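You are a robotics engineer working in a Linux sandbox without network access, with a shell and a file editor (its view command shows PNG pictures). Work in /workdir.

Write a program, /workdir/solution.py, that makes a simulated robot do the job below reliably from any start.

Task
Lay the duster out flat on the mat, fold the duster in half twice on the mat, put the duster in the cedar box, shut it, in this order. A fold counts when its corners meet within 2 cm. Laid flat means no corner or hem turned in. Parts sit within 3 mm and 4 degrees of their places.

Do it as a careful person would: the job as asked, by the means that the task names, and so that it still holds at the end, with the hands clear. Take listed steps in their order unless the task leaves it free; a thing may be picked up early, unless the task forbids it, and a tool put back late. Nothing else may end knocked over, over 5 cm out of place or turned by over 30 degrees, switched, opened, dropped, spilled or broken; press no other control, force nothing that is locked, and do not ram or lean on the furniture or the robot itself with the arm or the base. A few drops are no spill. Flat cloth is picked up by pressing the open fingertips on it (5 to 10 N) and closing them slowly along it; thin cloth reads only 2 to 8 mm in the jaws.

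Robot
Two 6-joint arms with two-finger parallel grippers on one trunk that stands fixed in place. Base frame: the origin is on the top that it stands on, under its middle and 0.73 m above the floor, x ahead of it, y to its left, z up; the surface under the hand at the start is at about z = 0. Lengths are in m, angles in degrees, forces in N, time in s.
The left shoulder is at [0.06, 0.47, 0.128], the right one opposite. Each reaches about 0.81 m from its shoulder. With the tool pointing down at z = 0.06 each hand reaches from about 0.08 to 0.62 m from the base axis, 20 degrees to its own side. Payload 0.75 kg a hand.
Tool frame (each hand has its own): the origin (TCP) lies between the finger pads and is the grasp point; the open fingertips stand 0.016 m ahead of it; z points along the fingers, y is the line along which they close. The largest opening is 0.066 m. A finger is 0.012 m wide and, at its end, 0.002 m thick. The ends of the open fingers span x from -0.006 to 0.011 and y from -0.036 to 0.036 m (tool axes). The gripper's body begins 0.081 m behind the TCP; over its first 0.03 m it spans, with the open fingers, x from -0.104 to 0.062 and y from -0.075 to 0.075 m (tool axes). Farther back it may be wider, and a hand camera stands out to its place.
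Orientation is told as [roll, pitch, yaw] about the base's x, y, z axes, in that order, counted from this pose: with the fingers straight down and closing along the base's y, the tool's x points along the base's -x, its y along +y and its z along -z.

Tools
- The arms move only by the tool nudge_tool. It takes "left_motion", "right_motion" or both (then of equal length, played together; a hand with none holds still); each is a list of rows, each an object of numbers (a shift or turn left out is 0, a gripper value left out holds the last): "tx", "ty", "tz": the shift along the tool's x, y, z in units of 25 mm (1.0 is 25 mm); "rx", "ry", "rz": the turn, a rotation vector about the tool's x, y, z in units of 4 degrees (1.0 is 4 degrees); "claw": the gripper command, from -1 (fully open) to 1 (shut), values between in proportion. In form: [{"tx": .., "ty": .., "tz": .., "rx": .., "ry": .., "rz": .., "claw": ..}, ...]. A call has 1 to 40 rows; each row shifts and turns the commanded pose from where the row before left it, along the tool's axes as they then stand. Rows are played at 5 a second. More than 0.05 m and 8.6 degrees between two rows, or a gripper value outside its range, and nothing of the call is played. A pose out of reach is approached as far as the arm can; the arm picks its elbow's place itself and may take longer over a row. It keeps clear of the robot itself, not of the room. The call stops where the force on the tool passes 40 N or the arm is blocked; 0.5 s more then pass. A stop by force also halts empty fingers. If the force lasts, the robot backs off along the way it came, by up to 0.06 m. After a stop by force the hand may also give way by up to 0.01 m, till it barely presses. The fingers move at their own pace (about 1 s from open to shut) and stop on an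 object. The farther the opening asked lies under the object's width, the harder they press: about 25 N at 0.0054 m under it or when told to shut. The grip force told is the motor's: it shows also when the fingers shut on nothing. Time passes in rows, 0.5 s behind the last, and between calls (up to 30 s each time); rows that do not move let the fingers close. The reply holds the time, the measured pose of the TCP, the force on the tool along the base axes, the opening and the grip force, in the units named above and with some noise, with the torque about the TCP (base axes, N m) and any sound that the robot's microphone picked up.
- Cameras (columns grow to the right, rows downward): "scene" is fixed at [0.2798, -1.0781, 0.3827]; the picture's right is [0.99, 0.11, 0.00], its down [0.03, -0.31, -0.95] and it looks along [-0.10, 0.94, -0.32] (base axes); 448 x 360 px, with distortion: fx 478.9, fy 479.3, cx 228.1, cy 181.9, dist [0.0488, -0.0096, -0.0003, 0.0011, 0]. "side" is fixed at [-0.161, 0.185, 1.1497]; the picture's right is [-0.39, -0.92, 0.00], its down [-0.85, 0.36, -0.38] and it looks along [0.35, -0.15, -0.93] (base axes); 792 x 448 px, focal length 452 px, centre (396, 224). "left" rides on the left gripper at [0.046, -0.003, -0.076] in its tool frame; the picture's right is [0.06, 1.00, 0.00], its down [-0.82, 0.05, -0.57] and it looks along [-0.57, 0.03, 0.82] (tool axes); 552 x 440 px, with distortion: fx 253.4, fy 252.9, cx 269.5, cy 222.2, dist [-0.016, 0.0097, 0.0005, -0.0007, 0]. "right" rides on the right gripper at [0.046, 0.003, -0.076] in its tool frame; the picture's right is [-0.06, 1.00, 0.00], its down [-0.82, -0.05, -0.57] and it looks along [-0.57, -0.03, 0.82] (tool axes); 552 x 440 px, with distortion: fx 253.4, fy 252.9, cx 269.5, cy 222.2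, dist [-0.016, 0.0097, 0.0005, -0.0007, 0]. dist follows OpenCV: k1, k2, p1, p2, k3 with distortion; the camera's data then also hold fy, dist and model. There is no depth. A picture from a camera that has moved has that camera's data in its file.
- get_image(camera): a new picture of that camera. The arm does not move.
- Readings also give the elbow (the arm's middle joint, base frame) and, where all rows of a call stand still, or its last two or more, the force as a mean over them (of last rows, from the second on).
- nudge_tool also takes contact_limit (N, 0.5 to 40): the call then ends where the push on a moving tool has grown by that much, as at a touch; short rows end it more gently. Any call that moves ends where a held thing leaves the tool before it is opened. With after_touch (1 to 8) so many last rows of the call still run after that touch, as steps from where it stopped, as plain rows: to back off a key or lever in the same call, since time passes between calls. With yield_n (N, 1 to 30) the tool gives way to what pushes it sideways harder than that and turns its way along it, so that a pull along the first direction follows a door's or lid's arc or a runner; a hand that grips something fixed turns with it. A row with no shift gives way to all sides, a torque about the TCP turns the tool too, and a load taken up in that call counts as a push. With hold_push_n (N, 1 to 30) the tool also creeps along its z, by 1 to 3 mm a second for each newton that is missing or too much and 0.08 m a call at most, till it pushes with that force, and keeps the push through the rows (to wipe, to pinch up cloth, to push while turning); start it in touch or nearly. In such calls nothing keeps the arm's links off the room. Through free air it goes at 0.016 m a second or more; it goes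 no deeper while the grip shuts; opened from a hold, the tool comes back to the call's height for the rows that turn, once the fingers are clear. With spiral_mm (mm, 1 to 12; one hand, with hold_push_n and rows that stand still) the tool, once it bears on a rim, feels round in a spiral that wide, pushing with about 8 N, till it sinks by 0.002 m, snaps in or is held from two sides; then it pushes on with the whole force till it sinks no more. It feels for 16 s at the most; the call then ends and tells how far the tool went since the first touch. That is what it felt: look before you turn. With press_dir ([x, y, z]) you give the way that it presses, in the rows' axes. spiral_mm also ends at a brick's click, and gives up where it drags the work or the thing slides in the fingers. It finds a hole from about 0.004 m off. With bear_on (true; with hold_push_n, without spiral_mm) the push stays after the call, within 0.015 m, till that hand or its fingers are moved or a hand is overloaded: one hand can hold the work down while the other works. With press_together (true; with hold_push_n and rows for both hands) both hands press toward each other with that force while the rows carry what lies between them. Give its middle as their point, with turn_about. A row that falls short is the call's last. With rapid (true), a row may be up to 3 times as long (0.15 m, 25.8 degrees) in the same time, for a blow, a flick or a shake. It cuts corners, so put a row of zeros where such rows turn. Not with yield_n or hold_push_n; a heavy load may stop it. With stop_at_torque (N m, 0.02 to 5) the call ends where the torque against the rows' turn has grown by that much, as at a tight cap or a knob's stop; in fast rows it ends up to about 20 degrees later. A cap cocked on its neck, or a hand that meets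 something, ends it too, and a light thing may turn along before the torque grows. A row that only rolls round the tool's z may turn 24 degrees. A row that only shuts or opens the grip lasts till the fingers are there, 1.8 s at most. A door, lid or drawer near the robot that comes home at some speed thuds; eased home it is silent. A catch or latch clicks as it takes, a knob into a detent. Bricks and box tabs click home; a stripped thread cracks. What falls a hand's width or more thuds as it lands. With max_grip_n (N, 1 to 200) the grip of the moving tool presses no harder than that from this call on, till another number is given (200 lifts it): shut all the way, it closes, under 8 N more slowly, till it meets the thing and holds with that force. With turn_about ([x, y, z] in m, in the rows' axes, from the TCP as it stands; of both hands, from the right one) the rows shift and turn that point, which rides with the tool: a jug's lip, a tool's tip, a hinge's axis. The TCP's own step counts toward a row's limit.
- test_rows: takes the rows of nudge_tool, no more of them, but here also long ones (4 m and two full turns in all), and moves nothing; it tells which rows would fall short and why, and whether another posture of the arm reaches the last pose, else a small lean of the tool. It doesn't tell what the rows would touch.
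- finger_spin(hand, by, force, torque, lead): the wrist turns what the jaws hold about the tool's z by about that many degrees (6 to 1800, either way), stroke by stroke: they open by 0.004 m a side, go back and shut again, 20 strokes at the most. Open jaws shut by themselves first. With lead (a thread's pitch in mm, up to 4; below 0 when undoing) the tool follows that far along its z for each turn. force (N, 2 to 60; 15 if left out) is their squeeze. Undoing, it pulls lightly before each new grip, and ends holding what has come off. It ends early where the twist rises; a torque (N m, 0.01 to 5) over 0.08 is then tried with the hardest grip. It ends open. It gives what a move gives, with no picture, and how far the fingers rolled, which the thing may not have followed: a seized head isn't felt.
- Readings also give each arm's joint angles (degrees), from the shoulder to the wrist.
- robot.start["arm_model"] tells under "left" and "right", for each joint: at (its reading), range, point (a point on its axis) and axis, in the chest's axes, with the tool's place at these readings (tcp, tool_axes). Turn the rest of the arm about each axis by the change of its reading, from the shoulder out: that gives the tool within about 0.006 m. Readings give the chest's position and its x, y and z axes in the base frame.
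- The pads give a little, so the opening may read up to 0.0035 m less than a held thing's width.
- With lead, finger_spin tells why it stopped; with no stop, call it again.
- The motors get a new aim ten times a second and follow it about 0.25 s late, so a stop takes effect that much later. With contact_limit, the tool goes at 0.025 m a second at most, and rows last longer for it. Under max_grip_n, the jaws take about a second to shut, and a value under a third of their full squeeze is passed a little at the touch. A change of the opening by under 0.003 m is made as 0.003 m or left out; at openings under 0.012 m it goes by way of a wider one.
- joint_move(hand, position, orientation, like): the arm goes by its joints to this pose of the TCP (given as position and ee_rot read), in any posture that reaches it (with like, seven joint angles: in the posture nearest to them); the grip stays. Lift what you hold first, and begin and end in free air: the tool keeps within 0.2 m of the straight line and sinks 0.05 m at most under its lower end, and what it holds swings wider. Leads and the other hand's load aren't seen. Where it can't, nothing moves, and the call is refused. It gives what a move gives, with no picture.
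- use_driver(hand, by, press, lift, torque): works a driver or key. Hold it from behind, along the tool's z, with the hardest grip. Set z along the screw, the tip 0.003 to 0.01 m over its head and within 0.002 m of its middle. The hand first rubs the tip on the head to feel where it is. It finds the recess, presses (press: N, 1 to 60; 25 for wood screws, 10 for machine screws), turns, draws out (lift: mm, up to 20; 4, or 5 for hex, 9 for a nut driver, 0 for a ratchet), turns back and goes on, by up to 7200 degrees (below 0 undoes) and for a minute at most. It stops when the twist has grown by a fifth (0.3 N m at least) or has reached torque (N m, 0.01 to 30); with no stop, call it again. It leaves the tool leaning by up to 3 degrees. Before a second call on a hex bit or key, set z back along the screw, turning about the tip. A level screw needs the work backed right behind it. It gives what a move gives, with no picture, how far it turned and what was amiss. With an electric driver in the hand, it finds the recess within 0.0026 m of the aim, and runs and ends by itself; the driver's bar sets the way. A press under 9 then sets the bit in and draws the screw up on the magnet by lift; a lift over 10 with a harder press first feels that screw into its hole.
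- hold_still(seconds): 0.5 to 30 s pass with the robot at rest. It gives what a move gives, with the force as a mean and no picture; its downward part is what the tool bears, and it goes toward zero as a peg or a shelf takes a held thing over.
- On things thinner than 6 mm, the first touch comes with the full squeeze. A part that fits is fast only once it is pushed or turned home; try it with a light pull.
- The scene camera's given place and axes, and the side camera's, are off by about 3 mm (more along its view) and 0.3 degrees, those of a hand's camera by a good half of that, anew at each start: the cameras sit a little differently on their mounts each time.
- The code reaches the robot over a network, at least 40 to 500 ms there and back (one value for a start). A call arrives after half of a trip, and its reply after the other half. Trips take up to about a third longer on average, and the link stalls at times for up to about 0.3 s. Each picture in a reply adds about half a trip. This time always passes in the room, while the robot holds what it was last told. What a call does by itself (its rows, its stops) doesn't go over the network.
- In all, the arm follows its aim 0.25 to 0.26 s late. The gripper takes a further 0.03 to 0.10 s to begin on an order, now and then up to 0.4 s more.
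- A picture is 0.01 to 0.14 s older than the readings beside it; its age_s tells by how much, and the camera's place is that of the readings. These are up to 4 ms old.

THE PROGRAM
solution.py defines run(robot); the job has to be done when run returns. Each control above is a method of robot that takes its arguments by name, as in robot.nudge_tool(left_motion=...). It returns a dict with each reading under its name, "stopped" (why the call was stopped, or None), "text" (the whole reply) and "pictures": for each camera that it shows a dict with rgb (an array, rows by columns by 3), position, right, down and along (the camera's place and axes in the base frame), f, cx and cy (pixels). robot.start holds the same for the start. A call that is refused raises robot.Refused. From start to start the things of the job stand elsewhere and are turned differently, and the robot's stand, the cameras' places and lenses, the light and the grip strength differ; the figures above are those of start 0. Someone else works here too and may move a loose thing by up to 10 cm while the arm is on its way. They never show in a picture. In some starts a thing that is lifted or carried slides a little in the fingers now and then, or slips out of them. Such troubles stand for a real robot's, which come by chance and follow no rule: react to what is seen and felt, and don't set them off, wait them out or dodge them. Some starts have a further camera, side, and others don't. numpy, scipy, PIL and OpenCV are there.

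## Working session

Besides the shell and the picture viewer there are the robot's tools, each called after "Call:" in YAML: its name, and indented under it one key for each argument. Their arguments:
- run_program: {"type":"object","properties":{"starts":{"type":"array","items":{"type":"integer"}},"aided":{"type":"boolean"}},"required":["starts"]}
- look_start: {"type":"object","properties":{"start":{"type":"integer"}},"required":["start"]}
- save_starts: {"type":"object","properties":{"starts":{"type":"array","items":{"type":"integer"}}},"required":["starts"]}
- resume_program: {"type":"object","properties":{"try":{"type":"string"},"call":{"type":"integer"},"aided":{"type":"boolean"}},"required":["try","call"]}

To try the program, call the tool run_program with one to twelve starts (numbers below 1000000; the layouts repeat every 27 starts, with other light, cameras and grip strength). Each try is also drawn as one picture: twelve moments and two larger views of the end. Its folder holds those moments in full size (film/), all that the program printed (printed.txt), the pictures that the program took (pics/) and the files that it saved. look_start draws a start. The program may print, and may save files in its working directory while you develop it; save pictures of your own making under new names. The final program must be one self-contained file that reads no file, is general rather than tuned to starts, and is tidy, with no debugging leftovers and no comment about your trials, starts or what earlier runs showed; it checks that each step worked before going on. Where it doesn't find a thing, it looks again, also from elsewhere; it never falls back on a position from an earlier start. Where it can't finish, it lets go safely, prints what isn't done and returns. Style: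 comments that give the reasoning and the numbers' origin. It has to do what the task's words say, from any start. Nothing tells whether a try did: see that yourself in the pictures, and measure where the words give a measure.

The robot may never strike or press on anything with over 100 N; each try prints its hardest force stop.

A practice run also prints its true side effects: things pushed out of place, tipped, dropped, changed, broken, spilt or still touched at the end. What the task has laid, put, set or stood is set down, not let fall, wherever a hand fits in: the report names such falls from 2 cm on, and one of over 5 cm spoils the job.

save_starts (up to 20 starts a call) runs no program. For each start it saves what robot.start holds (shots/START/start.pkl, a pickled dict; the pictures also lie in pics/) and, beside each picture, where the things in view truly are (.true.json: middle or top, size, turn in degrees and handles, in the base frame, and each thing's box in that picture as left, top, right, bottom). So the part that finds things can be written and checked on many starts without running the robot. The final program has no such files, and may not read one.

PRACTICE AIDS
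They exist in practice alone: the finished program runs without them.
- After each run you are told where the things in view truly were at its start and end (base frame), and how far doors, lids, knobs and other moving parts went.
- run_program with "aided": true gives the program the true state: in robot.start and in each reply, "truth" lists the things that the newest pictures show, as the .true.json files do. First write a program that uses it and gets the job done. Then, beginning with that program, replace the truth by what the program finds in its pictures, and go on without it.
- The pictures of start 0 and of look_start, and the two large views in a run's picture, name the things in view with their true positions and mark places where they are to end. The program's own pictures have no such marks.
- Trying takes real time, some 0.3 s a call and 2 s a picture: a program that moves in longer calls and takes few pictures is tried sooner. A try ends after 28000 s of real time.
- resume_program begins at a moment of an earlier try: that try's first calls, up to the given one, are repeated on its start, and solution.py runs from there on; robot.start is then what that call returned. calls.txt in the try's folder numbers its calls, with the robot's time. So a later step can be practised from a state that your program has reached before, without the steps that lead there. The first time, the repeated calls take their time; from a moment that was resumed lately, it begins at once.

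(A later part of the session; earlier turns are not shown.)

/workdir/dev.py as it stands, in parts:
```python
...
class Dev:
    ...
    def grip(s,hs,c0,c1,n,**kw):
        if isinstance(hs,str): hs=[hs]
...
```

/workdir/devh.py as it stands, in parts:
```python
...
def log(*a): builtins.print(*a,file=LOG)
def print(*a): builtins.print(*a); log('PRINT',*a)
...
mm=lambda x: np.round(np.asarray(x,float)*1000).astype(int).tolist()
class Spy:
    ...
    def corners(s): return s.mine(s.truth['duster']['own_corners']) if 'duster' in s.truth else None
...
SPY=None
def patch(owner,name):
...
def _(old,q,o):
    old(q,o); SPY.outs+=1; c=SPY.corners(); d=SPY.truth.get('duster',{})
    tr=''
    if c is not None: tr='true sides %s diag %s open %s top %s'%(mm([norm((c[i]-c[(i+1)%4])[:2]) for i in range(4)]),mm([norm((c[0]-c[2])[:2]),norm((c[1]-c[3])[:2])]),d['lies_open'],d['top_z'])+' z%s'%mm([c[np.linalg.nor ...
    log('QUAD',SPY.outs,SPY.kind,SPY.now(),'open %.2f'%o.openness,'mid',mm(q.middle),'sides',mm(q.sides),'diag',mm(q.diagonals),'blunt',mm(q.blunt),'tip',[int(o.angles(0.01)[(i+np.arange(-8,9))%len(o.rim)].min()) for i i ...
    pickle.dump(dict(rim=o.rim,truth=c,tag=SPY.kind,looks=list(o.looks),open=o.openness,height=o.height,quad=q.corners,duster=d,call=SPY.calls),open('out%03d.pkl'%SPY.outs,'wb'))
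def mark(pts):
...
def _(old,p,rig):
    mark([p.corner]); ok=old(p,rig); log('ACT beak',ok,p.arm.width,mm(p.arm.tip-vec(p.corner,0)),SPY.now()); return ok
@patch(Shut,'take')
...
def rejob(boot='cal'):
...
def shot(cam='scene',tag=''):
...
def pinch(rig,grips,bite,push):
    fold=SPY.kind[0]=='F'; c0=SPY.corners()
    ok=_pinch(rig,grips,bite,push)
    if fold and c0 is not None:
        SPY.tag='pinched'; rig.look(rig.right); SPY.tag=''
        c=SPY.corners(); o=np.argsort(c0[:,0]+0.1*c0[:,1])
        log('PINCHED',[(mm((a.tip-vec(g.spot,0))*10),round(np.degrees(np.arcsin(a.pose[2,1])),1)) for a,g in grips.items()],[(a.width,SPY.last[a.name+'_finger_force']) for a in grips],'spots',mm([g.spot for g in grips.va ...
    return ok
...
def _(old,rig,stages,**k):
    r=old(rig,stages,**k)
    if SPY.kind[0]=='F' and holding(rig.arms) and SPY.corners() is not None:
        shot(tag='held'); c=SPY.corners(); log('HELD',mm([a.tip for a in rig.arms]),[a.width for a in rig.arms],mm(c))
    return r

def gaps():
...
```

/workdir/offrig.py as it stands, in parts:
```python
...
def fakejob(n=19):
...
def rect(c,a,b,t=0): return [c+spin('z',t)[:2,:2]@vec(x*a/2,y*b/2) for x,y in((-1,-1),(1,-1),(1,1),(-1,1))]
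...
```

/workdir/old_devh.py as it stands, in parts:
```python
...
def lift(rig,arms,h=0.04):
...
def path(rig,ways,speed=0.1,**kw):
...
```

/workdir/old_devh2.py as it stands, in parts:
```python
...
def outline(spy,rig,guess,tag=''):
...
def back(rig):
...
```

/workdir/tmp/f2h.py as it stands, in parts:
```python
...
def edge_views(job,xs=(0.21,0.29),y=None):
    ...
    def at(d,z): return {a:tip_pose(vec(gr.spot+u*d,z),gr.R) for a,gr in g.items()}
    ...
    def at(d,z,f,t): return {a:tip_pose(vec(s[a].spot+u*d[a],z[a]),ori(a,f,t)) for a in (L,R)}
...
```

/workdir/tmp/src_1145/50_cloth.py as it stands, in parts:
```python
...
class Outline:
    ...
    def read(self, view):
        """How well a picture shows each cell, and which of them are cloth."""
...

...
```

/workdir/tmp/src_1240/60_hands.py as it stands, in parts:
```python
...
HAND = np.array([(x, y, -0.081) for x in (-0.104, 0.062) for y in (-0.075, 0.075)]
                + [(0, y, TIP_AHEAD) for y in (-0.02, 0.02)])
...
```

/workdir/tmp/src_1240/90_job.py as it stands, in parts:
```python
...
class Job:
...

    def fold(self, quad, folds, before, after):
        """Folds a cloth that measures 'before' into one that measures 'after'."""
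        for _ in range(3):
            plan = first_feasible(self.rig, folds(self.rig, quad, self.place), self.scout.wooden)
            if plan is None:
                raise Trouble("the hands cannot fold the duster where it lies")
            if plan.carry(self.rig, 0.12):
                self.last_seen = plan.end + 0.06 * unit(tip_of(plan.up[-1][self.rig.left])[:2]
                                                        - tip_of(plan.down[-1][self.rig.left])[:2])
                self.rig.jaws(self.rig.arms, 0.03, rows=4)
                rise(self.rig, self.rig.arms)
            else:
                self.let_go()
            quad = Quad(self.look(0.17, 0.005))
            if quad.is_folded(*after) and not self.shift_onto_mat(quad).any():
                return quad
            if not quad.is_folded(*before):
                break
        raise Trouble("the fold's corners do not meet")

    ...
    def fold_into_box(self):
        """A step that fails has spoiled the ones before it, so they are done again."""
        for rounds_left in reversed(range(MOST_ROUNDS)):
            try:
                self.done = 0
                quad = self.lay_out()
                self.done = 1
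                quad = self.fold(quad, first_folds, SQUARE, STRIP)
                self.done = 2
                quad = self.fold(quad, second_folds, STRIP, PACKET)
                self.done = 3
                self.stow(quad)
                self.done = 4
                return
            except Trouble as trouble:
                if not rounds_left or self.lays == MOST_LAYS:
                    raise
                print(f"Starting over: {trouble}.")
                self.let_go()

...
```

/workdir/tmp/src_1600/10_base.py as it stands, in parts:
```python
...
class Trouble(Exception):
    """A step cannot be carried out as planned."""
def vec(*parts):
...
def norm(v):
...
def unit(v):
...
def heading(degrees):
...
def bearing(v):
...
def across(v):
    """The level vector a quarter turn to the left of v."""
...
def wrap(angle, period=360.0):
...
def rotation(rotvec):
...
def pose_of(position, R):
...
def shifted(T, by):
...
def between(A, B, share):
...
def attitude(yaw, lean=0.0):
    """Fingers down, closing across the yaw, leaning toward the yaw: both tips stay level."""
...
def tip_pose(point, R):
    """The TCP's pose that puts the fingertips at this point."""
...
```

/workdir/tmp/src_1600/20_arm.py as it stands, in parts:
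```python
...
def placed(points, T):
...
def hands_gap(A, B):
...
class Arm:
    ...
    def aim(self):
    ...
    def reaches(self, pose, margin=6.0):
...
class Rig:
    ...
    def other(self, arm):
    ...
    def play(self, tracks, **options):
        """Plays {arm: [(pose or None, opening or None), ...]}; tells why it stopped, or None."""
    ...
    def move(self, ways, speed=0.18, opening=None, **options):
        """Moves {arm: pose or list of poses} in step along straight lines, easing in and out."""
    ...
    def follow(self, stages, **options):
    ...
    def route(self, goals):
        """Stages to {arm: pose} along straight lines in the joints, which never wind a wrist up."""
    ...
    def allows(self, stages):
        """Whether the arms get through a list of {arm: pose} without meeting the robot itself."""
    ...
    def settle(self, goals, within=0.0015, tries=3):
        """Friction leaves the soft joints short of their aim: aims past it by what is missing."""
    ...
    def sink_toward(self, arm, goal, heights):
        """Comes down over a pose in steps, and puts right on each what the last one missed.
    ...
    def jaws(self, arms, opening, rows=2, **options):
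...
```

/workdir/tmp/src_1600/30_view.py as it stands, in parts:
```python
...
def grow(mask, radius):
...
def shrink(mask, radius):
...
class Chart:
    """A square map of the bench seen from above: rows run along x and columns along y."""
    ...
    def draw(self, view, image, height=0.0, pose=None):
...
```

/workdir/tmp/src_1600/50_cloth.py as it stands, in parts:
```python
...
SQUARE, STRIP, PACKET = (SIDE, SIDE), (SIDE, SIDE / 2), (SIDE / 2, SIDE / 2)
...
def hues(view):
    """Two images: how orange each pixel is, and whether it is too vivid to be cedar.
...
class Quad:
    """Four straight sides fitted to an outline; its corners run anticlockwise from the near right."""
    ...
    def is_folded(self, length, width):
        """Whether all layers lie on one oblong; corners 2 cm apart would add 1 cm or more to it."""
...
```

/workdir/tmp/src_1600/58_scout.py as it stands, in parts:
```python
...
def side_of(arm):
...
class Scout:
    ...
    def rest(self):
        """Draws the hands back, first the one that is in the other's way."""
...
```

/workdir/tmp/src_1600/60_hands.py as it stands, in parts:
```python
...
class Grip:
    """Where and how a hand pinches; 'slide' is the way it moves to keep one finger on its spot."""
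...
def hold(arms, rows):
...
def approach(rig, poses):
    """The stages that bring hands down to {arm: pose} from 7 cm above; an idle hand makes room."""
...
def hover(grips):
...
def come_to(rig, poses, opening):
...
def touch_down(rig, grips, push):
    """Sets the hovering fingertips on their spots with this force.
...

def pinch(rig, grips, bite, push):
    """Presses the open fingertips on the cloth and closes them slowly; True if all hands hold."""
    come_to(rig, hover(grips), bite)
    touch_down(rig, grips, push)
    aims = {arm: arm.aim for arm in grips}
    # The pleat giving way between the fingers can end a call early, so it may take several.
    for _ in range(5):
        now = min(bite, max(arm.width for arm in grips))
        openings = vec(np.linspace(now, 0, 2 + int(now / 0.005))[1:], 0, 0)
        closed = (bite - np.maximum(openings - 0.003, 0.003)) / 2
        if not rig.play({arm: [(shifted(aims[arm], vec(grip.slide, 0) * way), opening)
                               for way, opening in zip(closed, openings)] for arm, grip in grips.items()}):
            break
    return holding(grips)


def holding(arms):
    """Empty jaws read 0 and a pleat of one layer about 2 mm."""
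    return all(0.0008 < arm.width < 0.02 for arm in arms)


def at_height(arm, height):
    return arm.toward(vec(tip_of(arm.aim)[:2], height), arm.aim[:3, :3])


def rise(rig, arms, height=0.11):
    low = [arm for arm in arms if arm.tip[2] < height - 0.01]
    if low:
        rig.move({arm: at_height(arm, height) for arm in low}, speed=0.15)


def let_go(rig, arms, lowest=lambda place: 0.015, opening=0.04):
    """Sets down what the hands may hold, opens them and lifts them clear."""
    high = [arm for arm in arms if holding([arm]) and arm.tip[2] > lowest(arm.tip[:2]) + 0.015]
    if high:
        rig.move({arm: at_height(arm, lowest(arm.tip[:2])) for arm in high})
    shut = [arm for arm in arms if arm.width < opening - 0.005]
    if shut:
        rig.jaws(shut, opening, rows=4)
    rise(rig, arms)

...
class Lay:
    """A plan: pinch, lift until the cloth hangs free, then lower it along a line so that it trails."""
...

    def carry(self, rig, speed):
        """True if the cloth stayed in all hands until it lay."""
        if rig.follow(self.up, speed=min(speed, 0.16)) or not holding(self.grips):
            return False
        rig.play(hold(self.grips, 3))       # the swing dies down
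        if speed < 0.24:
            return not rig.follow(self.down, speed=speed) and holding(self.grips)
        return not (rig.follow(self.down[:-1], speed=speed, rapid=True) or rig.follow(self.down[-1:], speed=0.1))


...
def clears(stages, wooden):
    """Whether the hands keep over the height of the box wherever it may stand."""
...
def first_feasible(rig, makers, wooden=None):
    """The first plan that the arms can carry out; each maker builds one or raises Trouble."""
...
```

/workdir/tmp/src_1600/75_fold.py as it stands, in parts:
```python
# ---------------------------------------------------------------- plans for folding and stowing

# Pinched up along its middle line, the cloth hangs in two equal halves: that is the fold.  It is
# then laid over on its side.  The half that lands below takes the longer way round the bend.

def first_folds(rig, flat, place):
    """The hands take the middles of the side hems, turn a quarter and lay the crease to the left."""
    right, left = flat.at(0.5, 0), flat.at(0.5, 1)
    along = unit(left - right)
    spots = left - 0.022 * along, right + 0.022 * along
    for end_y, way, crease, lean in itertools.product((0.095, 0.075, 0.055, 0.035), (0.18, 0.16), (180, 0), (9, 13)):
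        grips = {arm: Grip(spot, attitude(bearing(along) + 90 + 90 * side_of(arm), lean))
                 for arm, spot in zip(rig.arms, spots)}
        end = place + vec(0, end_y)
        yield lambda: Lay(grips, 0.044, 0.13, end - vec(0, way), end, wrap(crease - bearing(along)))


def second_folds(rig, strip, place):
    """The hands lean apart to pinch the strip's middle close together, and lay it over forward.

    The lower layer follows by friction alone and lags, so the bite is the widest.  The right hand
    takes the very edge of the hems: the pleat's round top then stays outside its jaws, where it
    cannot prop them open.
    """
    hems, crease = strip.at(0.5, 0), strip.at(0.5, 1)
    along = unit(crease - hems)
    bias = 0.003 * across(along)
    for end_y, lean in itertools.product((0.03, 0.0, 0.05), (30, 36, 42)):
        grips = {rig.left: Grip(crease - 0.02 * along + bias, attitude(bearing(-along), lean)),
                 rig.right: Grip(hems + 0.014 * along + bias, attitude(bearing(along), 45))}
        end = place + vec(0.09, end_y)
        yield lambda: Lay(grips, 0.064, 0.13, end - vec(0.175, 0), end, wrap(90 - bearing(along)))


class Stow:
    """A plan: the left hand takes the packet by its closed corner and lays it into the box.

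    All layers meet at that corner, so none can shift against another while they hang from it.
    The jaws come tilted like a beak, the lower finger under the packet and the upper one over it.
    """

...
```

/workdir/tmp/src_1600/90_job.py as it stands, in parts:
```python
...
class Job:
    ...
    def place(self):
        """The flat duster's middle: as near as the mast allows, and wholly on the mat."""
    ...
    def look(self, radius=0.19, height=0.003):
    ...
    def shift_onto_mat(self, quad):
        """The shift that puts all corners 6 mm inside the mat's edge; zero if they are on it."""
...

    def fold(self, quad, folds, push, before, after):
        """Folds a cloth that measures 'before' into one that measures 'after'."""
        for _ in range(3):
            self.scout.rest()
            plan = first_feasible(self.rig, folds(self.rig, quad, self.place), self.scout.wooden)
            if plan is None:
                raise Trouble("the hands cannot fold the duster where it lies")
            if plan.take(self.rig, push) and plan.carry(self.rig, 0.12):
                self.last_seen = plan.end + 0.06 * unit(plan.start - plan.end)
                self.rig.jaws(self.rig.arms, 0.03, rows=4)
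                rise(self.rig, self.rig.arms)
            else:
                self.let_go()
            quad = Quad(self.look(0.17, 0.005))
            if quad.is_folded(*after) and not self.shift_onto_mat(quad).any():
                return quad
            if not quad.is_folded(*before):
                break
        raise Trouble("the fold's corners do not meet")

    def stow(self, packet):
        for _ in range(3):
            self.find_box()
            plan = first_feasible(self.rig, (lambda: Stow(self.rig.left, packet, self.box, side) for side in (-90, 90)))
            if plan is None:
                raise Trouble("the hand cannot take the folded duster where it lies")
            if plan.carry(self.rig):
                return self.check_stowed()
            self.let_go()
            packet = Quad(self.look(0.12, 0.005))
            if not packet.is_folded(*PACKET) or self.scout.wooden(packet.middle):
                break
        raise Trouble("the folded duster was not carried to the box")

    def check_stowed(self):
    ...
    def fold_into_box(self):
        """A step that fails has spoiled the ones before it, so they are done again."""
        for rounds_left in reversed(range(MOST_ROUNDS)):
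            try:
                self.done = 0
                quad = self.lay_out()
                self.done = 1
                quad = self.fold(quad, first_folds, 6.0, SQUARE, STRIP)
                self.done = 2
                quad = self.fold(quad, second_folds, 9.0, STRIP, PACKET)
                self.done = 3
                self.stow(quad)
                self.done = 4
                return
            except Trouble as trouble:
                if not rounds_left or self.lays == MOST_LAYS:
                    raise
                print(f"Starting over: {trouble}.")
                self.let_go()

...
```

```bash
cd /workdir; python3 - <<'E'
s=open('src/60_hands.py').read()
old=s[s.index('def pinch(rig'):s.index('def holding')]
new='''def pinch(rig, grips, bite, push):
    """Presses the open fingertips on the cloth and closes them slowly; True if all hands hold."""
    come_to(rig, hover(grips), bite)
    touch_down(rig, grips, push)
    aims = {arm: arm.aim for arm in grips}
    # The pleat giving way between the fingers can end a call early, so it may take several.
    for _ in range(5):
        now = min(bite, max(arm.width for arm in grips))
        openings = vec(np.linspace(now, 0, 2 + int(now / 0.005))[1:], 0, 0)
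        closed = (bite - np.maximum(openings - 0.003, 0.003)) / 2
        if not rig.play({arm: [(shifted(aims[arm], vec(grip.slide, 0) * way), opening)
                               for way, opening in zip(closed, openings)] for arm, grip in grips.items()}):
            break
    return holding(grips)


def beak(direction, tilt, side):
    """Fingers that point this way, tilted from the vertical, with one of them under the other."""
    return rotation(-vec(across(direction), 0) * np.radians(tilt)) @ attitude(bearing(direction) + side)


def skimming(place, R, opening, height=0.004):
    """A beak's pose with its lower fingertip just over this place; lower still, it sticks on the mat."""
    return tip_pose(vec(place, height) + R[:, 1] * np.sign(R[2, 1]) * opening / 2, R)


def scoop(rig, arm, places, R, opening):
    """Runs a hovering beak's lower finger along these places, under the cloth, and shuts it at the last."""
    poses = [skimming(place, R, opening) for place in places]
    rig.sink_toward(arm, poses[0], (0.004, 0.0))
    for pose in poses[1:]:
        # The aim stays ahead of the hand by what friction holds it back.
        rig.move({arm: shifted(arm.aim, pose[:3, 3] - arm.pose[:3, 3])}, speed=0.035)
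        rig.settle({arm: pose}, within=0.003, tries=1)
    lead = arm.aim[:3, 3] - arm.pose[:3, 3]
    for _ in range(3):
        openings = vec(np.linspace(min(arm.width, opening), 0, 8)[1:], 0, 0)
        if not rig.play({arm: [(shifted(skimming(places[-1], R, now, 0.011 - 0.007 * now / opening), lead), now)
                               for now in openings]}):
            break


'''
s=s.replace(old,new)
open('src/60_hands.py','w').write(s)

s=open('src/75_fold.py').read()
s='''# ---------------------------------------------------------------- plans for folding and stowing

def first_folds(rig, flat, place):
    """Pinched up by the middles of its side hems, the cloth hangs in two equal halves: that is the fold.

    The hands then turn a quarter and lay it over to the left.
    """
    right, left = flat.at(0.5, 0), flat.at(0.5, 1)
    along = unit(left - right)
    spots = left - 0.022 * along, right + 0.022 * along
    for end_y, way, crease, lean in itertools.product((0.095, 0.075, 0.055), (0.18, 0.16), (180, 0), (9, 13)):
        grips = {arm: Grip(spot, attitude(bearing(along) + 90 + 90 * side_of(arm), lean))
                 for arm, spot in zip(rig.arms, spots)}
        end = place + vec(-0.004, end_y)
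        yield lambda: Lay(grips, 0.044, 0.13, end - vec(0, way), end, wrap(crease - bearing(along)))


class TurnOver:
    """A plan for the second fold: the strip's far end is turned over onto its near end.

    A pinch from above would leave the lower layer behind.  So the left hand pinches the crease, which
    joins the layers, and lifts it.  The right hand puts a finger into the gap, runs it along under
    the far edge and takes the two corners by their faces.
    """

    BITE, OPENING = 0.03, 0.05              # of the left hand and of the right
    # The holds, as distances from the far edge and from the strip's side.
    CREASE_HOLD, CORNER_HOLD = (0.035, 0.022), (0.028, 0.02)
    LIFT = 0.038

    def __init__(self, rig, strip, near_end, lean):
        left, right = rig.arms
        ahead = self.ahead = unit(strip.at(1, 0.5) - strip.at(0, 0.5))
        aside = self.aside = across(ahead)
        yaw = bearing(ahead)
        # The strip is first drawn ahead, so that the left hand ends clear of the mast.
        self.drag = ahead * max(0.01, near_end - strip.at(0, 1)[0])
        self.target = strip.at(0, 0) + self.drag
        self.starts, self.ends = {}, {}
        for arm, side, (depth, inset) in ((left, 1, self.CREASE_HOLD), (right, 0, self.CORNER_HOLD)):
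            inward = unit(strip.at(1, 1 - side) - strip.at(1, side)) * inset
            self.starts[arm] = strip.at(1, side) - depth * ahead + inward
            self.ends[arm] = strip.at(0, side) + self.drag + depth * ahead - side_of(arm) * inset * aside
        # The inner finger stays put, while the outer one pushes the crease up against it.
        self.grips = {left: Grip(self.starts[left] + aside * self.BITE / 2, attitude(yaw, lean), -aside)}
        # Each hand's axes at the start, at the top and at the end.  Both keep their wrists outward.
        tilt = lambda degrees: rotation(-vec(ahead, 0) * np.radians(degrees))
        self.axes = {left: (tilt(25) @ attitude(yaw, lean), attitude(yaw - 90, 40), tilt(35) @ attitude(yaw - 180, 20)),
                     right: (beak(heading(yaw + 150), 50, -90), attitude(yaw + 90, 28), beak(heading(yaw + 30), 45, 90))}
        self.heights = {left: (self.LIFT, 0.02), right: (0.02, 0.012)}
        # Lifted, the crease gives way toward the hems, or it would draw them after it.
        self.lift = [tip_pose(vec(self.starts[left], 0.015), attitude(yaw, lean)),
                     tip_pose(vec(self.starts[left] - 0.005 * aside, self.LIFT), self.axes[left][0])]
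        gap = strip.at(1, 1) - 0.035 * aside
        self.run = [gap + 0.014 * ahead, gap - self.CORNER_HOLD[0] * ahead, self.starts[right]]
        self.before = skimming(self.run[0] + 0.008 * ahead, self.axes[right][0], self.OPENING, 0.014)

    def arc(self, shares, shift=0.0):
        """Stages of the turn.  It is flatter than a half circle, so the cloth never pulls taut."""
        stages = []
        for share in shares:
            stages.append({})
            for arm, axes in self.axes.items():
                start, end = self.starts[arm] + self.drag, self.ends[arm] + shift
                half = int(share > 0.5)
                R = between(pose_of(0, axes[half]), pose_of(0, axes[half + 1]), 2 * share - half)[:3, :3]
                height = np.interp(share, (0, 1), self.heights[arm]) + 0.33 * norm(end - start) * np.sin(np.pi * share)
                stages[-1][arm] = tip_pose(vec(start + (end - start) * (1 - np.cos(np.pi * share)) / 2, height), R)
        return stages

    def reach_in(self, rig):
        return rig.route({rig.right: shifted(self.before, vec(0.02 * self.ahead, 0.05))}) + [{rig.right: self.before}]

    def stages(self, rig):
        run = [{rig.right: skimming(place, self.axes[rig.right][0], self.OPENING)} for place in self.run]
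        return (approach(rig, hover(self.grips)) + [{rig.left: pose} for pose in self.lift]
                + self.reach_in(rig) + run + self.arc(np.linspace(0, 1, 9)))

    def take(self, rig):
        if not pinch(rig, self.grips, self.BITE, 6.0) or rig.move({rig.left: self.lift}, speed=0.06):
            return False
        rig.settle({rig.left: self.lift[-1]}, tries=2)
        if rig.follow(self.reach_in(rig), speed=0.2, opening=self.OPENING):
            return False
        scoop(rig, rig.right, self.run, self.axes[rig.right][0], self.OPENING)
        # Two flat layers read 2.4 mm, and one reads half of that.
        return holding(rig.arms) and rig.right.width > 0.0017

    def corner_shift(self, view):
        """How far the near corner lies from where it is expected: the stiff crease pushes it about."""
        chart = Chart(self.target, 0.07, 0.001)
        cloth = chart.draw(view, (hues(view)[0] > 0.3) & (view.rgb[..., 0] > 0.4 * view.arm.grey[0]), 0.002) > 0.5
        places = chart.places[grow(shrink(cloth, 1), 1)] - self.target
        if len(places):
            shift = places[np.argmin(places @ (self.ahead + self.aside))]
            if norm(shift) < 0.025:
                return shift
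        return vec(0, 0)

    def carry(self, rig):
        """True if the cloth stayed in both hands until it lay."""
        if rig.follow(self.arc(np.linspace(0, 0.87, 8)), speed=0.1) or not holding(rig.arms):
            return False
        last, = self.arc([1.0], self.corner_shift(rig.look(rig.right)))
        rig.move(last, speed=0.06)
        rig.settle(last, tries=2)
        rig.jaws(rig.arms, 0.02, rows=4)
        rig.move({arm: shifted(arm.aim, -0.05 * arm.aim[:3, 2]) for arm in rig.arms}, speed=0.06)
        return True


def second_folds(rig, strip, place):
    for near_end, lean in itertools.product((-0.105, -0.09), (30, 36)):
        yield lambda: TurnOver(rig, strip, place[0] + near_end, lean)


class Stow:
    """A plan: the left hand takes the packet by its closed corner and lays it into the box.

    All layers meet at that corner, so none can shift against another while they hang from it.
    """

    OPENING, DEPTH = 0.04, 0.018
    # The fingertips' way down, as (distance past the box's middle along its diagonal, height).  The
    # packet hangs 0.17 m long: its low end brushes over the rim, and so trails when it lands.
    WAY_IN = ((-0.17, 0.26), (-0.17, 0.22), (-0.10, 0.20), (-0.04, 0.16), (0.01, 0.11), (0.05, 0.07), (0.08, 0.042))

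    def __init__(self, arm, packet, box, side):
        self.arm = arm
        out = unit(packet.at(1, 1) - packet.middle)
        reach = packet.outline.rim @ out
        corner = packet.outline.rim[reach > reach.max() - 0.015].mean(0)
        corner = corner + out * (reach.max() - corner @ out)
        self.run = [corner + 0.012 * out, corner - self.DEPTH * out]
        self.R = beak(-out, 45, side)
        self.before = {arm: skimming(self.run[0], self.R, self.OPENING, 0.012)}
        middle, yaw = box
        diagonal = heading(bearing(out) + wrap(yaw + 45 - bearing(out), 90))
        held, over = self.run[1], middle + self.WAY_IN[0][0] * diagonal
        self.way = [tip_pose(vec(held - 0.01 * out, 0.04), self.R), tip_pose(vec(held - 0.05 * out, 0.13), self.R),
                    tip_pose(vec((held - 0.05 * out + over) / 2, 0.23), beak(-out, 39, side))]
        self.way += [tip_pose(vec(middle + way * diagonal, height), beak(-diagonal, 33, side))
                     for way, height in self.WAY_IN]

    def stages(self, rig):
        return approach(rig, self.before) + [{self.arm: pose} for pose in self.way]

    def take(self, rig):
        come_to(rig, self.before, self.OPENING)
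        scoop(rig, self.arm, self.run, self.R, self.OPENING)
        return holding([self.arm])

    def carry(self, rig):
        """True if the packet stayed in the hand until it lay in the box."""
        arm = self.arm
        if rig.move({arm: self.way}, speed=0.1) or not holding([arm]):
            return False
        pose = arm.aim
        upward = pose[:3, 1] * np.sign(pose[2, 1])
        rig.play({arm: [(shifted(pose, upward * opening / 2), opening) for opening in (0.007, 0.014, 0.02, 0.02)]})
        rig.move({arm: [shifted(arm.aim, -pose[:3, 2] * way) for way in (0.03, 0.1)]}, speed=0.07)
        return True
'''
open('src/75_fold.py','w').write(s)

s=open('src/90_job.py').read()
old=s[s.index('    def fold(self'):s.index('    def stow(self')]
new='''    def fold(self, quad, folds, before, after):
        """Folds a cloth that measures 'before' into one that measures 'after'."""
        for _ in range(3):
            self.scout.rest()
            plan = first_feasible(self.rig, folds(self.rig, quad, self.place), self.scout.wooden)
            if plan is None:
                raise Trouble("the hands cannot fold the duster where it lies")
            if plan.take(self.rig) and plan.carry(self.rig):
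                self.last_seen = self.place + vec(-0.03 * (after == PACKET), 0.035)
            self.let_go()
            quad = Quad(self.look(0.17, 0.005))
            if quad.is_folded(*after) and norm(self.shift_onto_mat(quad)) < 0.02:
                return quad
            if not quad.is_folded(*before):
                break
        raise Trouble("the fold's corners do not meet")

'''
s=s.replace(old,new)
s=s.replace("first_folds, 6.0, SQUARE","first_folds, SQUARE").replace("second_folds, 9.0, STRIP","second_folds, STRIP")
s=s.replace("for side in (-90, 90)))","for side in (90, -90)))").replace("            if plan.carry(self.rig):\n                return self.check_stowed()","            if plan.take(self.rig) and plan.carry(self.rig):\n                return self.check_stowed()")
open('src/90_job.py','w').write(s)
s=open('src/60_hands.py').read()
s=s.replace("    def carry(self, rig, speed):\n","    def carry(self, rig, speed=0.12):\n")
open('src/60_hands.py','w').write(s)

s=open('devh.py').read()
s=s.replace("mark([p.corner]); ok=old(p,rig); log('ACT beak',ok,p.arm.width,mm(p.arm.tip-vec(p.corner,0)),SPY.now()); return ok","mark([p.run[1]]); ok=old(p,rig); log('ACT beak',ok,p.arm.width,mm(p.arm.tip-vec(p.run[1],0)),SPY.now()); return ok")
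s+='''
def pairs():
    c=SPY.corners(); return mm(c) if c is not None else None
@patch(TurnOver,'take')
def _(old,p,rig):
    ok=old(p,rig); shot('right','scooped'); log('ACT scoop',ok,[a.width for a in rig.arms],'tips',mm([a.tip for a in rig.arms]),'plan',mm([p.starts[a] for a in rig.arms]),pairs(),SPY.now()); return ok
@patch(TurnOver,'corner_shift')
def _(old,p,view):
    r=old(p,view); log('ACT shift',mm(r),'target',mm(p.target),'tip',mm(SPY.job.rig.right.tip),pairs()); return r
@patch(TurnOver,'carry')
def _(old,p,rig):
    ok=old(p,rig); log('ACT turned',ok,SPY.now()); return ok
'''
s=s.replace("""    if SPY.kind[0]=='F' and holding(rig.arms) and SPY.corners() is not None:""","""    if SPY.kind=='F1' and holding(rig.arms) and SPY.corners() is not None:""").replace("fold=SPY.kind[0]=='F'; c0","fold=SPY.kind=='F1'; c0")
s=s.replace("""' z%s'%mm([c[np.linalg.norm(c[:,:2]-k,axis=1).argmin(),2] for k in q.corners])""","""' z%s'%mm([c[np.linalg.norm(c[:,:2]-k,axis=1).argmin(),2] for k in q.corners])+(' GAPS %s %s'%(gaps(),mm(c)) if SPY.kind in('F1','F2','box') else '')""")
open('devh.py','w').write(s)
E
cat > tmp/t5.py <<'E'
import sys; sys.path.insert(0,'/workdir')
from offrig import *
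exec(open('/workdir/tmp/f2h.py').read())
job=fakejob(32); rig=job.rig; L,R=rig.arms
def mk(c,t):
    q=Quad.__new__(Quad); q.corners=np.array(rect(vec(c),0.274,0.137,t)); q.middle=q.corners.mean(0); return q
for c in ((0.212,-0.112),(0.212,-0.135),(0.212,-0.155),(0.2,-0.1),(0.225,-0.125)):
  for t in (-6,0,6):
    q=mk(c,t); out=[]
    for make in second_folds(rig,q,job.place):
        try:
            p=make(); st=p.stages(rig)
        except Trouble as e: out.append(str(e)); continue
        bad=[(i,a.name[0]) for i,s in enumerate(st) for a,T in s.items() if not a.reaches(T,1.0)]
        pair={a:a.aim for a in rig.arms}; g=[]
        for s in st: pair={**pair,**s}; g.append(hands_gap(*pair.values()))
        out.append((rig.allows(st),clears(st,job.scout.wooden),bad,int(min(g)*1000),int(np.argmin(g)),int(1000*min(np.linalg.norm(placed(HAND,s[L])[:,:2],axis=1).min() for s in st if L in s))))
    print(c,t,out[:3])
E
python3 build.py; python3 tmp/t5.py
```

```text
(0.212, -0.112) -6 [(False, True, [], 9, 20, 69), (False, True, [], 9, 20, 69), (False, True, [], 9, 20, 83)]
(0.212, -0.112) 0 [(False, True, [], 9, 20, 63), (False, True, [], 9, 20, 63), (False, True, [], 9, 20, 78)]
(0.212, -0.112) 6 [(False, True, [], 9, 20, 58), (False, True, [], 9, 20, 58), (False, True, [], 9, 20, 73)]
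(0.212, -0.135) -6 [(False, True, [], 9, 20, 68), (False, True, [], 9, 20, 68), (False, True, [], 9, 20, 83)]
(0.212, -0.135) 0 [(False, True, [], 9, 20, 64), (False, True, [], 9, 20, 64), (False, True, [], 9, 20, 79)]
(0.212, -0.135) 6 [(False, True, [], 9, 20, 56), (False, True, [], 9, 20, 56), (False, True, [], 9, 20, 71)]
(0.212, -0.155) -6 [(False, True, [], 9, 20, 72), (False, True, [], 9, 20, 72), (False, True, [], 9, 20, 86)]
(0.212, -0.155) 0 [(False, True, [], 9, 20, 65), (False, True, [], 9, 20, 65), (False, True, [], 9, 20, 80)]
(0.212, -0.155) 6 [(False, True, [], 9, 20, 61), (False, True, [], 9, 20, 61), (False, True, [], 9, 20, 75)]
(0.2, -0.1) -6 [(False, True, [], 9, 20, 71), (False, True, [], 9, 20, 71), (False, True, [], 9, 20, 85)]
(0.2, -0.1) 0 [(False, True, [], 9, 20, 64), (False, True, [], 9, 20, 64), (False, True, [], 9, 20, 79)]
(0.2, -0.1) 6 [(False, True, [], 9, 20, 59), (False, True, [], 9, 20, 59), (False, True, [], 9, 20, 74)]
(0.225, -0.125) -6 [(False, True, [], 9, 20, 68), (False, True, [], 9, 20, 68), (False, True, [], 9, 20, 83)]
(0.225, -0.125) 0 [(False, True, [], 9, 20, 64), (False, True, [], 9, 20, 64), (False, True, [], 9, 20, 79)]
(0.225, -0.125) 6 [(False, True, [], 9, 20, 56), (False, True, [], 9, 20, 56), (False, True, [], 9, 20, 71)]
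```

```bash
cd /workdir; sed -i 's/attitude(yaw - 90, 40)/attitude(yaw - 90, 42)/; s/attitude(yaw + 90, 28)/attitude(yaw + 90, 36)/' src/75_fold.py; python3 build.py; python3 tmp/t5.py | cut -c1-100
cat > exp.py <<'E'
exec(open('/workdir/tmp/f2h.py').read())
def main():
    job=rejob(); rig=job.rig; SPY.kind='x'
    job.last_seen=vec(0.21,-0.11); q=Quad(job.look(0.17,0.005))
    q=job.fold(q,second_folds,STRIP,PACKET); edge_views(job,(0.16,)); job.scout.rest()
    job.stow(q)
E
python3 build.py 99 devh.py exp.py
```

```text
(0.212, -0.112) -6 [(True, True, [], 21, 13, 69), (True, True, [], 25, 20, 69), (True, True, [], 21,
(0.212, -0.112) 0 [(True, True, [], 21, 13, 64), (True, True, [], 25, 20, 64), (True, True, [], 21, 
(0.212, -0.112) 6 [(True, True, [], 21, 13, 58), (True, True, [], 25, 20, 58), (True, True, [], 21, 
(0.212, -0.135) -6 [(True, True, [], 21, 13, 69), (True, True, [], 25, 20, 69), (True, True, [], 21,
(0.212, -0.135) 0 [(True, True, [], 21, 13, 64), (True, True, [], 25, 20, 64), (True, True, [], 21, 
(0.212, -0.135) 6 [(True, True, [], 21, 13, 56), (True, True, [], 25, 20, 56), (True, True, [], 21, 
(0.212, -0.155) -6 [(True, True, [], 21, 13, 72), (True, True, [], 25, 20, 72), (True, True, [], 21,
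(0.212, -0.155) 0 [(True, True, [], 21, 13, 65), (True, True, [], 25, 20, 65), (True, True, [], 21, 
(0.212, -0.155) 6 [(True, True, [], 21, 13, 61), (True, True, [], 25, 20, 61), (True, True, [], 21, 
(0.2, -0.1) -6 [(True, True, [], 21, 13, 71), (True, True, [], 25, 20, 71), (True, True, [], 21, 13,
(0.2, -0.1) 0 [(True, True, [], 21, 13, 64), (True, True, [], 25, 20, 64), (True, True, [], 21, 13, 
(0.2, -0.1) 6 [(True, True, [], 21, 13, 59), (True, True, [], 25, 20, 59), (True, True, [], 21, 13, 
(0.225, -0.125) -6 [(True, True, [], 21, 13, 68), (True, True, [], 25, 20, 68), (True, True, [], 21,
(0.225, -0.125) 0 [(True, True, [], 21, 13, 64), (True, True, [], 25, 20, 64), (True, True, [], 21, 
(0.225, -0.125) 6 [(True, True, [], 21, 13, 56), (True, True, [], 25, 20, 56), (True, True, [], 21, 
```

Call:
resume_program:
  try: "060_start32"
  call: 145
  aided: true

```text
start 32: the program ran to its end; ended at 319 s after 29 calls; force stops 1, the hardest at 40 N; side effects: duster is still touched; picture: runs/071_start32/film.png
truly, at the start (base frame, m): duster middle [0.269, -0.467, 0.017], its own corners [[0.33, -0.558, 0.006], [0.255, -0.539, 0.025], [0.195, -0.348, 0.003], [0.332, -0.5, 0.007]], 30% lying open; mat top [0.158, -0.131, 0.0], turned 90.0 degrees; duster box top [0.288, 0.204, 0.017], turned -180.0 degrees; cedar lid middle [0.063, 0.204, 0.027], turned -90.0 degrees; cedar box middle [0.288, 0.204, 0.035], turned -90.0 degrees; cedar box job board middle [0.183, 0.204, 0.006], turned -90.0 degrees
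truly, at the end (base frame, m): duster middle [0.205, -0.124, 0.011], its own corners [[0.076, -0.17, 0.004], [0.082, -0.169, 0.001], [0.342, -0.172, 0.016], [0.328, -0.177, 0.008]], 39% lying open; duster box top [0.288, 0.204, 0.017], turned -180.0 degrees; cedar lid middle [0.063, 0.204, 0.027], turned -90.0 degrees; cedar box middle [0.288, 0.204, 0.035], turned -90.0 degrees; cedar box job board middle [0.183, 0.204, 0.006], turned -90.0 degrees; boot studs job board middle [0.429, 0.029, -0.325], turned -90.0 degrees
```

```bash
cd /workdir; grep -E "QUAD|ACT|PLAN|CRASH|Error|Trouble|STOP" runs/071*/log.txt | cut -c1-420; cat > allv.py <<'E'
import sys,glob,pickle,cv2,numpy as np
# allv.py RUN cols width [first] [last]
fs=sorted(glob.glob('/workdir/runs/%s*/look*.pkl'%sys.argv[1])); cols=int(sys.argv[2]); w=int(sys.argv[3])
if len(sys.argv)>4: fs=[f for f in fs if int(f[-7:-4]) in set(eval(sys.argv[4]))]
ims=[]
for f in fs:
    o=pickle.load(open(f,'rb')); im=cv2.resize(cv2.imdecode(o['pic']['rgb'],1)[...,::-1],(w,int(w*0.8)),interpolation=cv2.INTER_AREA).copy()
    cv2.putText(im,f.split('/')[-2][-7:]+' '+f[-7:-4]+' '+o['cam']+' '+o['tag'],(3,14),0,0.45,(0,255,255),1); ims.append(im)
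ims+=[ims[0]*0]*(-len(ims)%cols)
cv2.imwrite('/workdir/tmp/a.png',np.vstack([np.hstack(ims[i:i+cols]) for i in range(0,len(ims),cols)]))
E
python3 allv.py 071 3 530 "range(3,20)"
```

```text
QUAD 1 x t274 #8 open 0.52 mid [215, -114] sides [276, 137, 270, 136] diag [307, 304] blunt [4, 3, 2, 1] tip [116, 113, 104, 117] stray 2 true sides [6, 270, 8, 268] diag [276, 263] open 0.52 top 0.013 z[3, 1, 1, 1]
PLAN TurnOver tried 1 tests 1 cpu 0.2 0
 #29 t318.9 r 14 [0.2921, -0.1097, 0.0522] [53.5, -3.4, 58.8] F [-8.5, -6.3, 1.7] w 0.0498 0.0  STOP stopped in row 14 (right hand): the force on the tool passed its limit at 40 N (the readings are from after th 
CRASH Traceback (most recent call last):
    ok=old(p,rig); shot('right','scooped'); log('ACT scoop',ok,[a.width for a in rig.arms],'tips',mm([a.tip for a in rig.arms]),'plan',mm([p.starts[a] for a in rig.arms]),pairs(),SPY.now()); return ok
    raise Trouble("a hand is held back from its place")
<run_path>.Trouble: a hand is held back from its place
```

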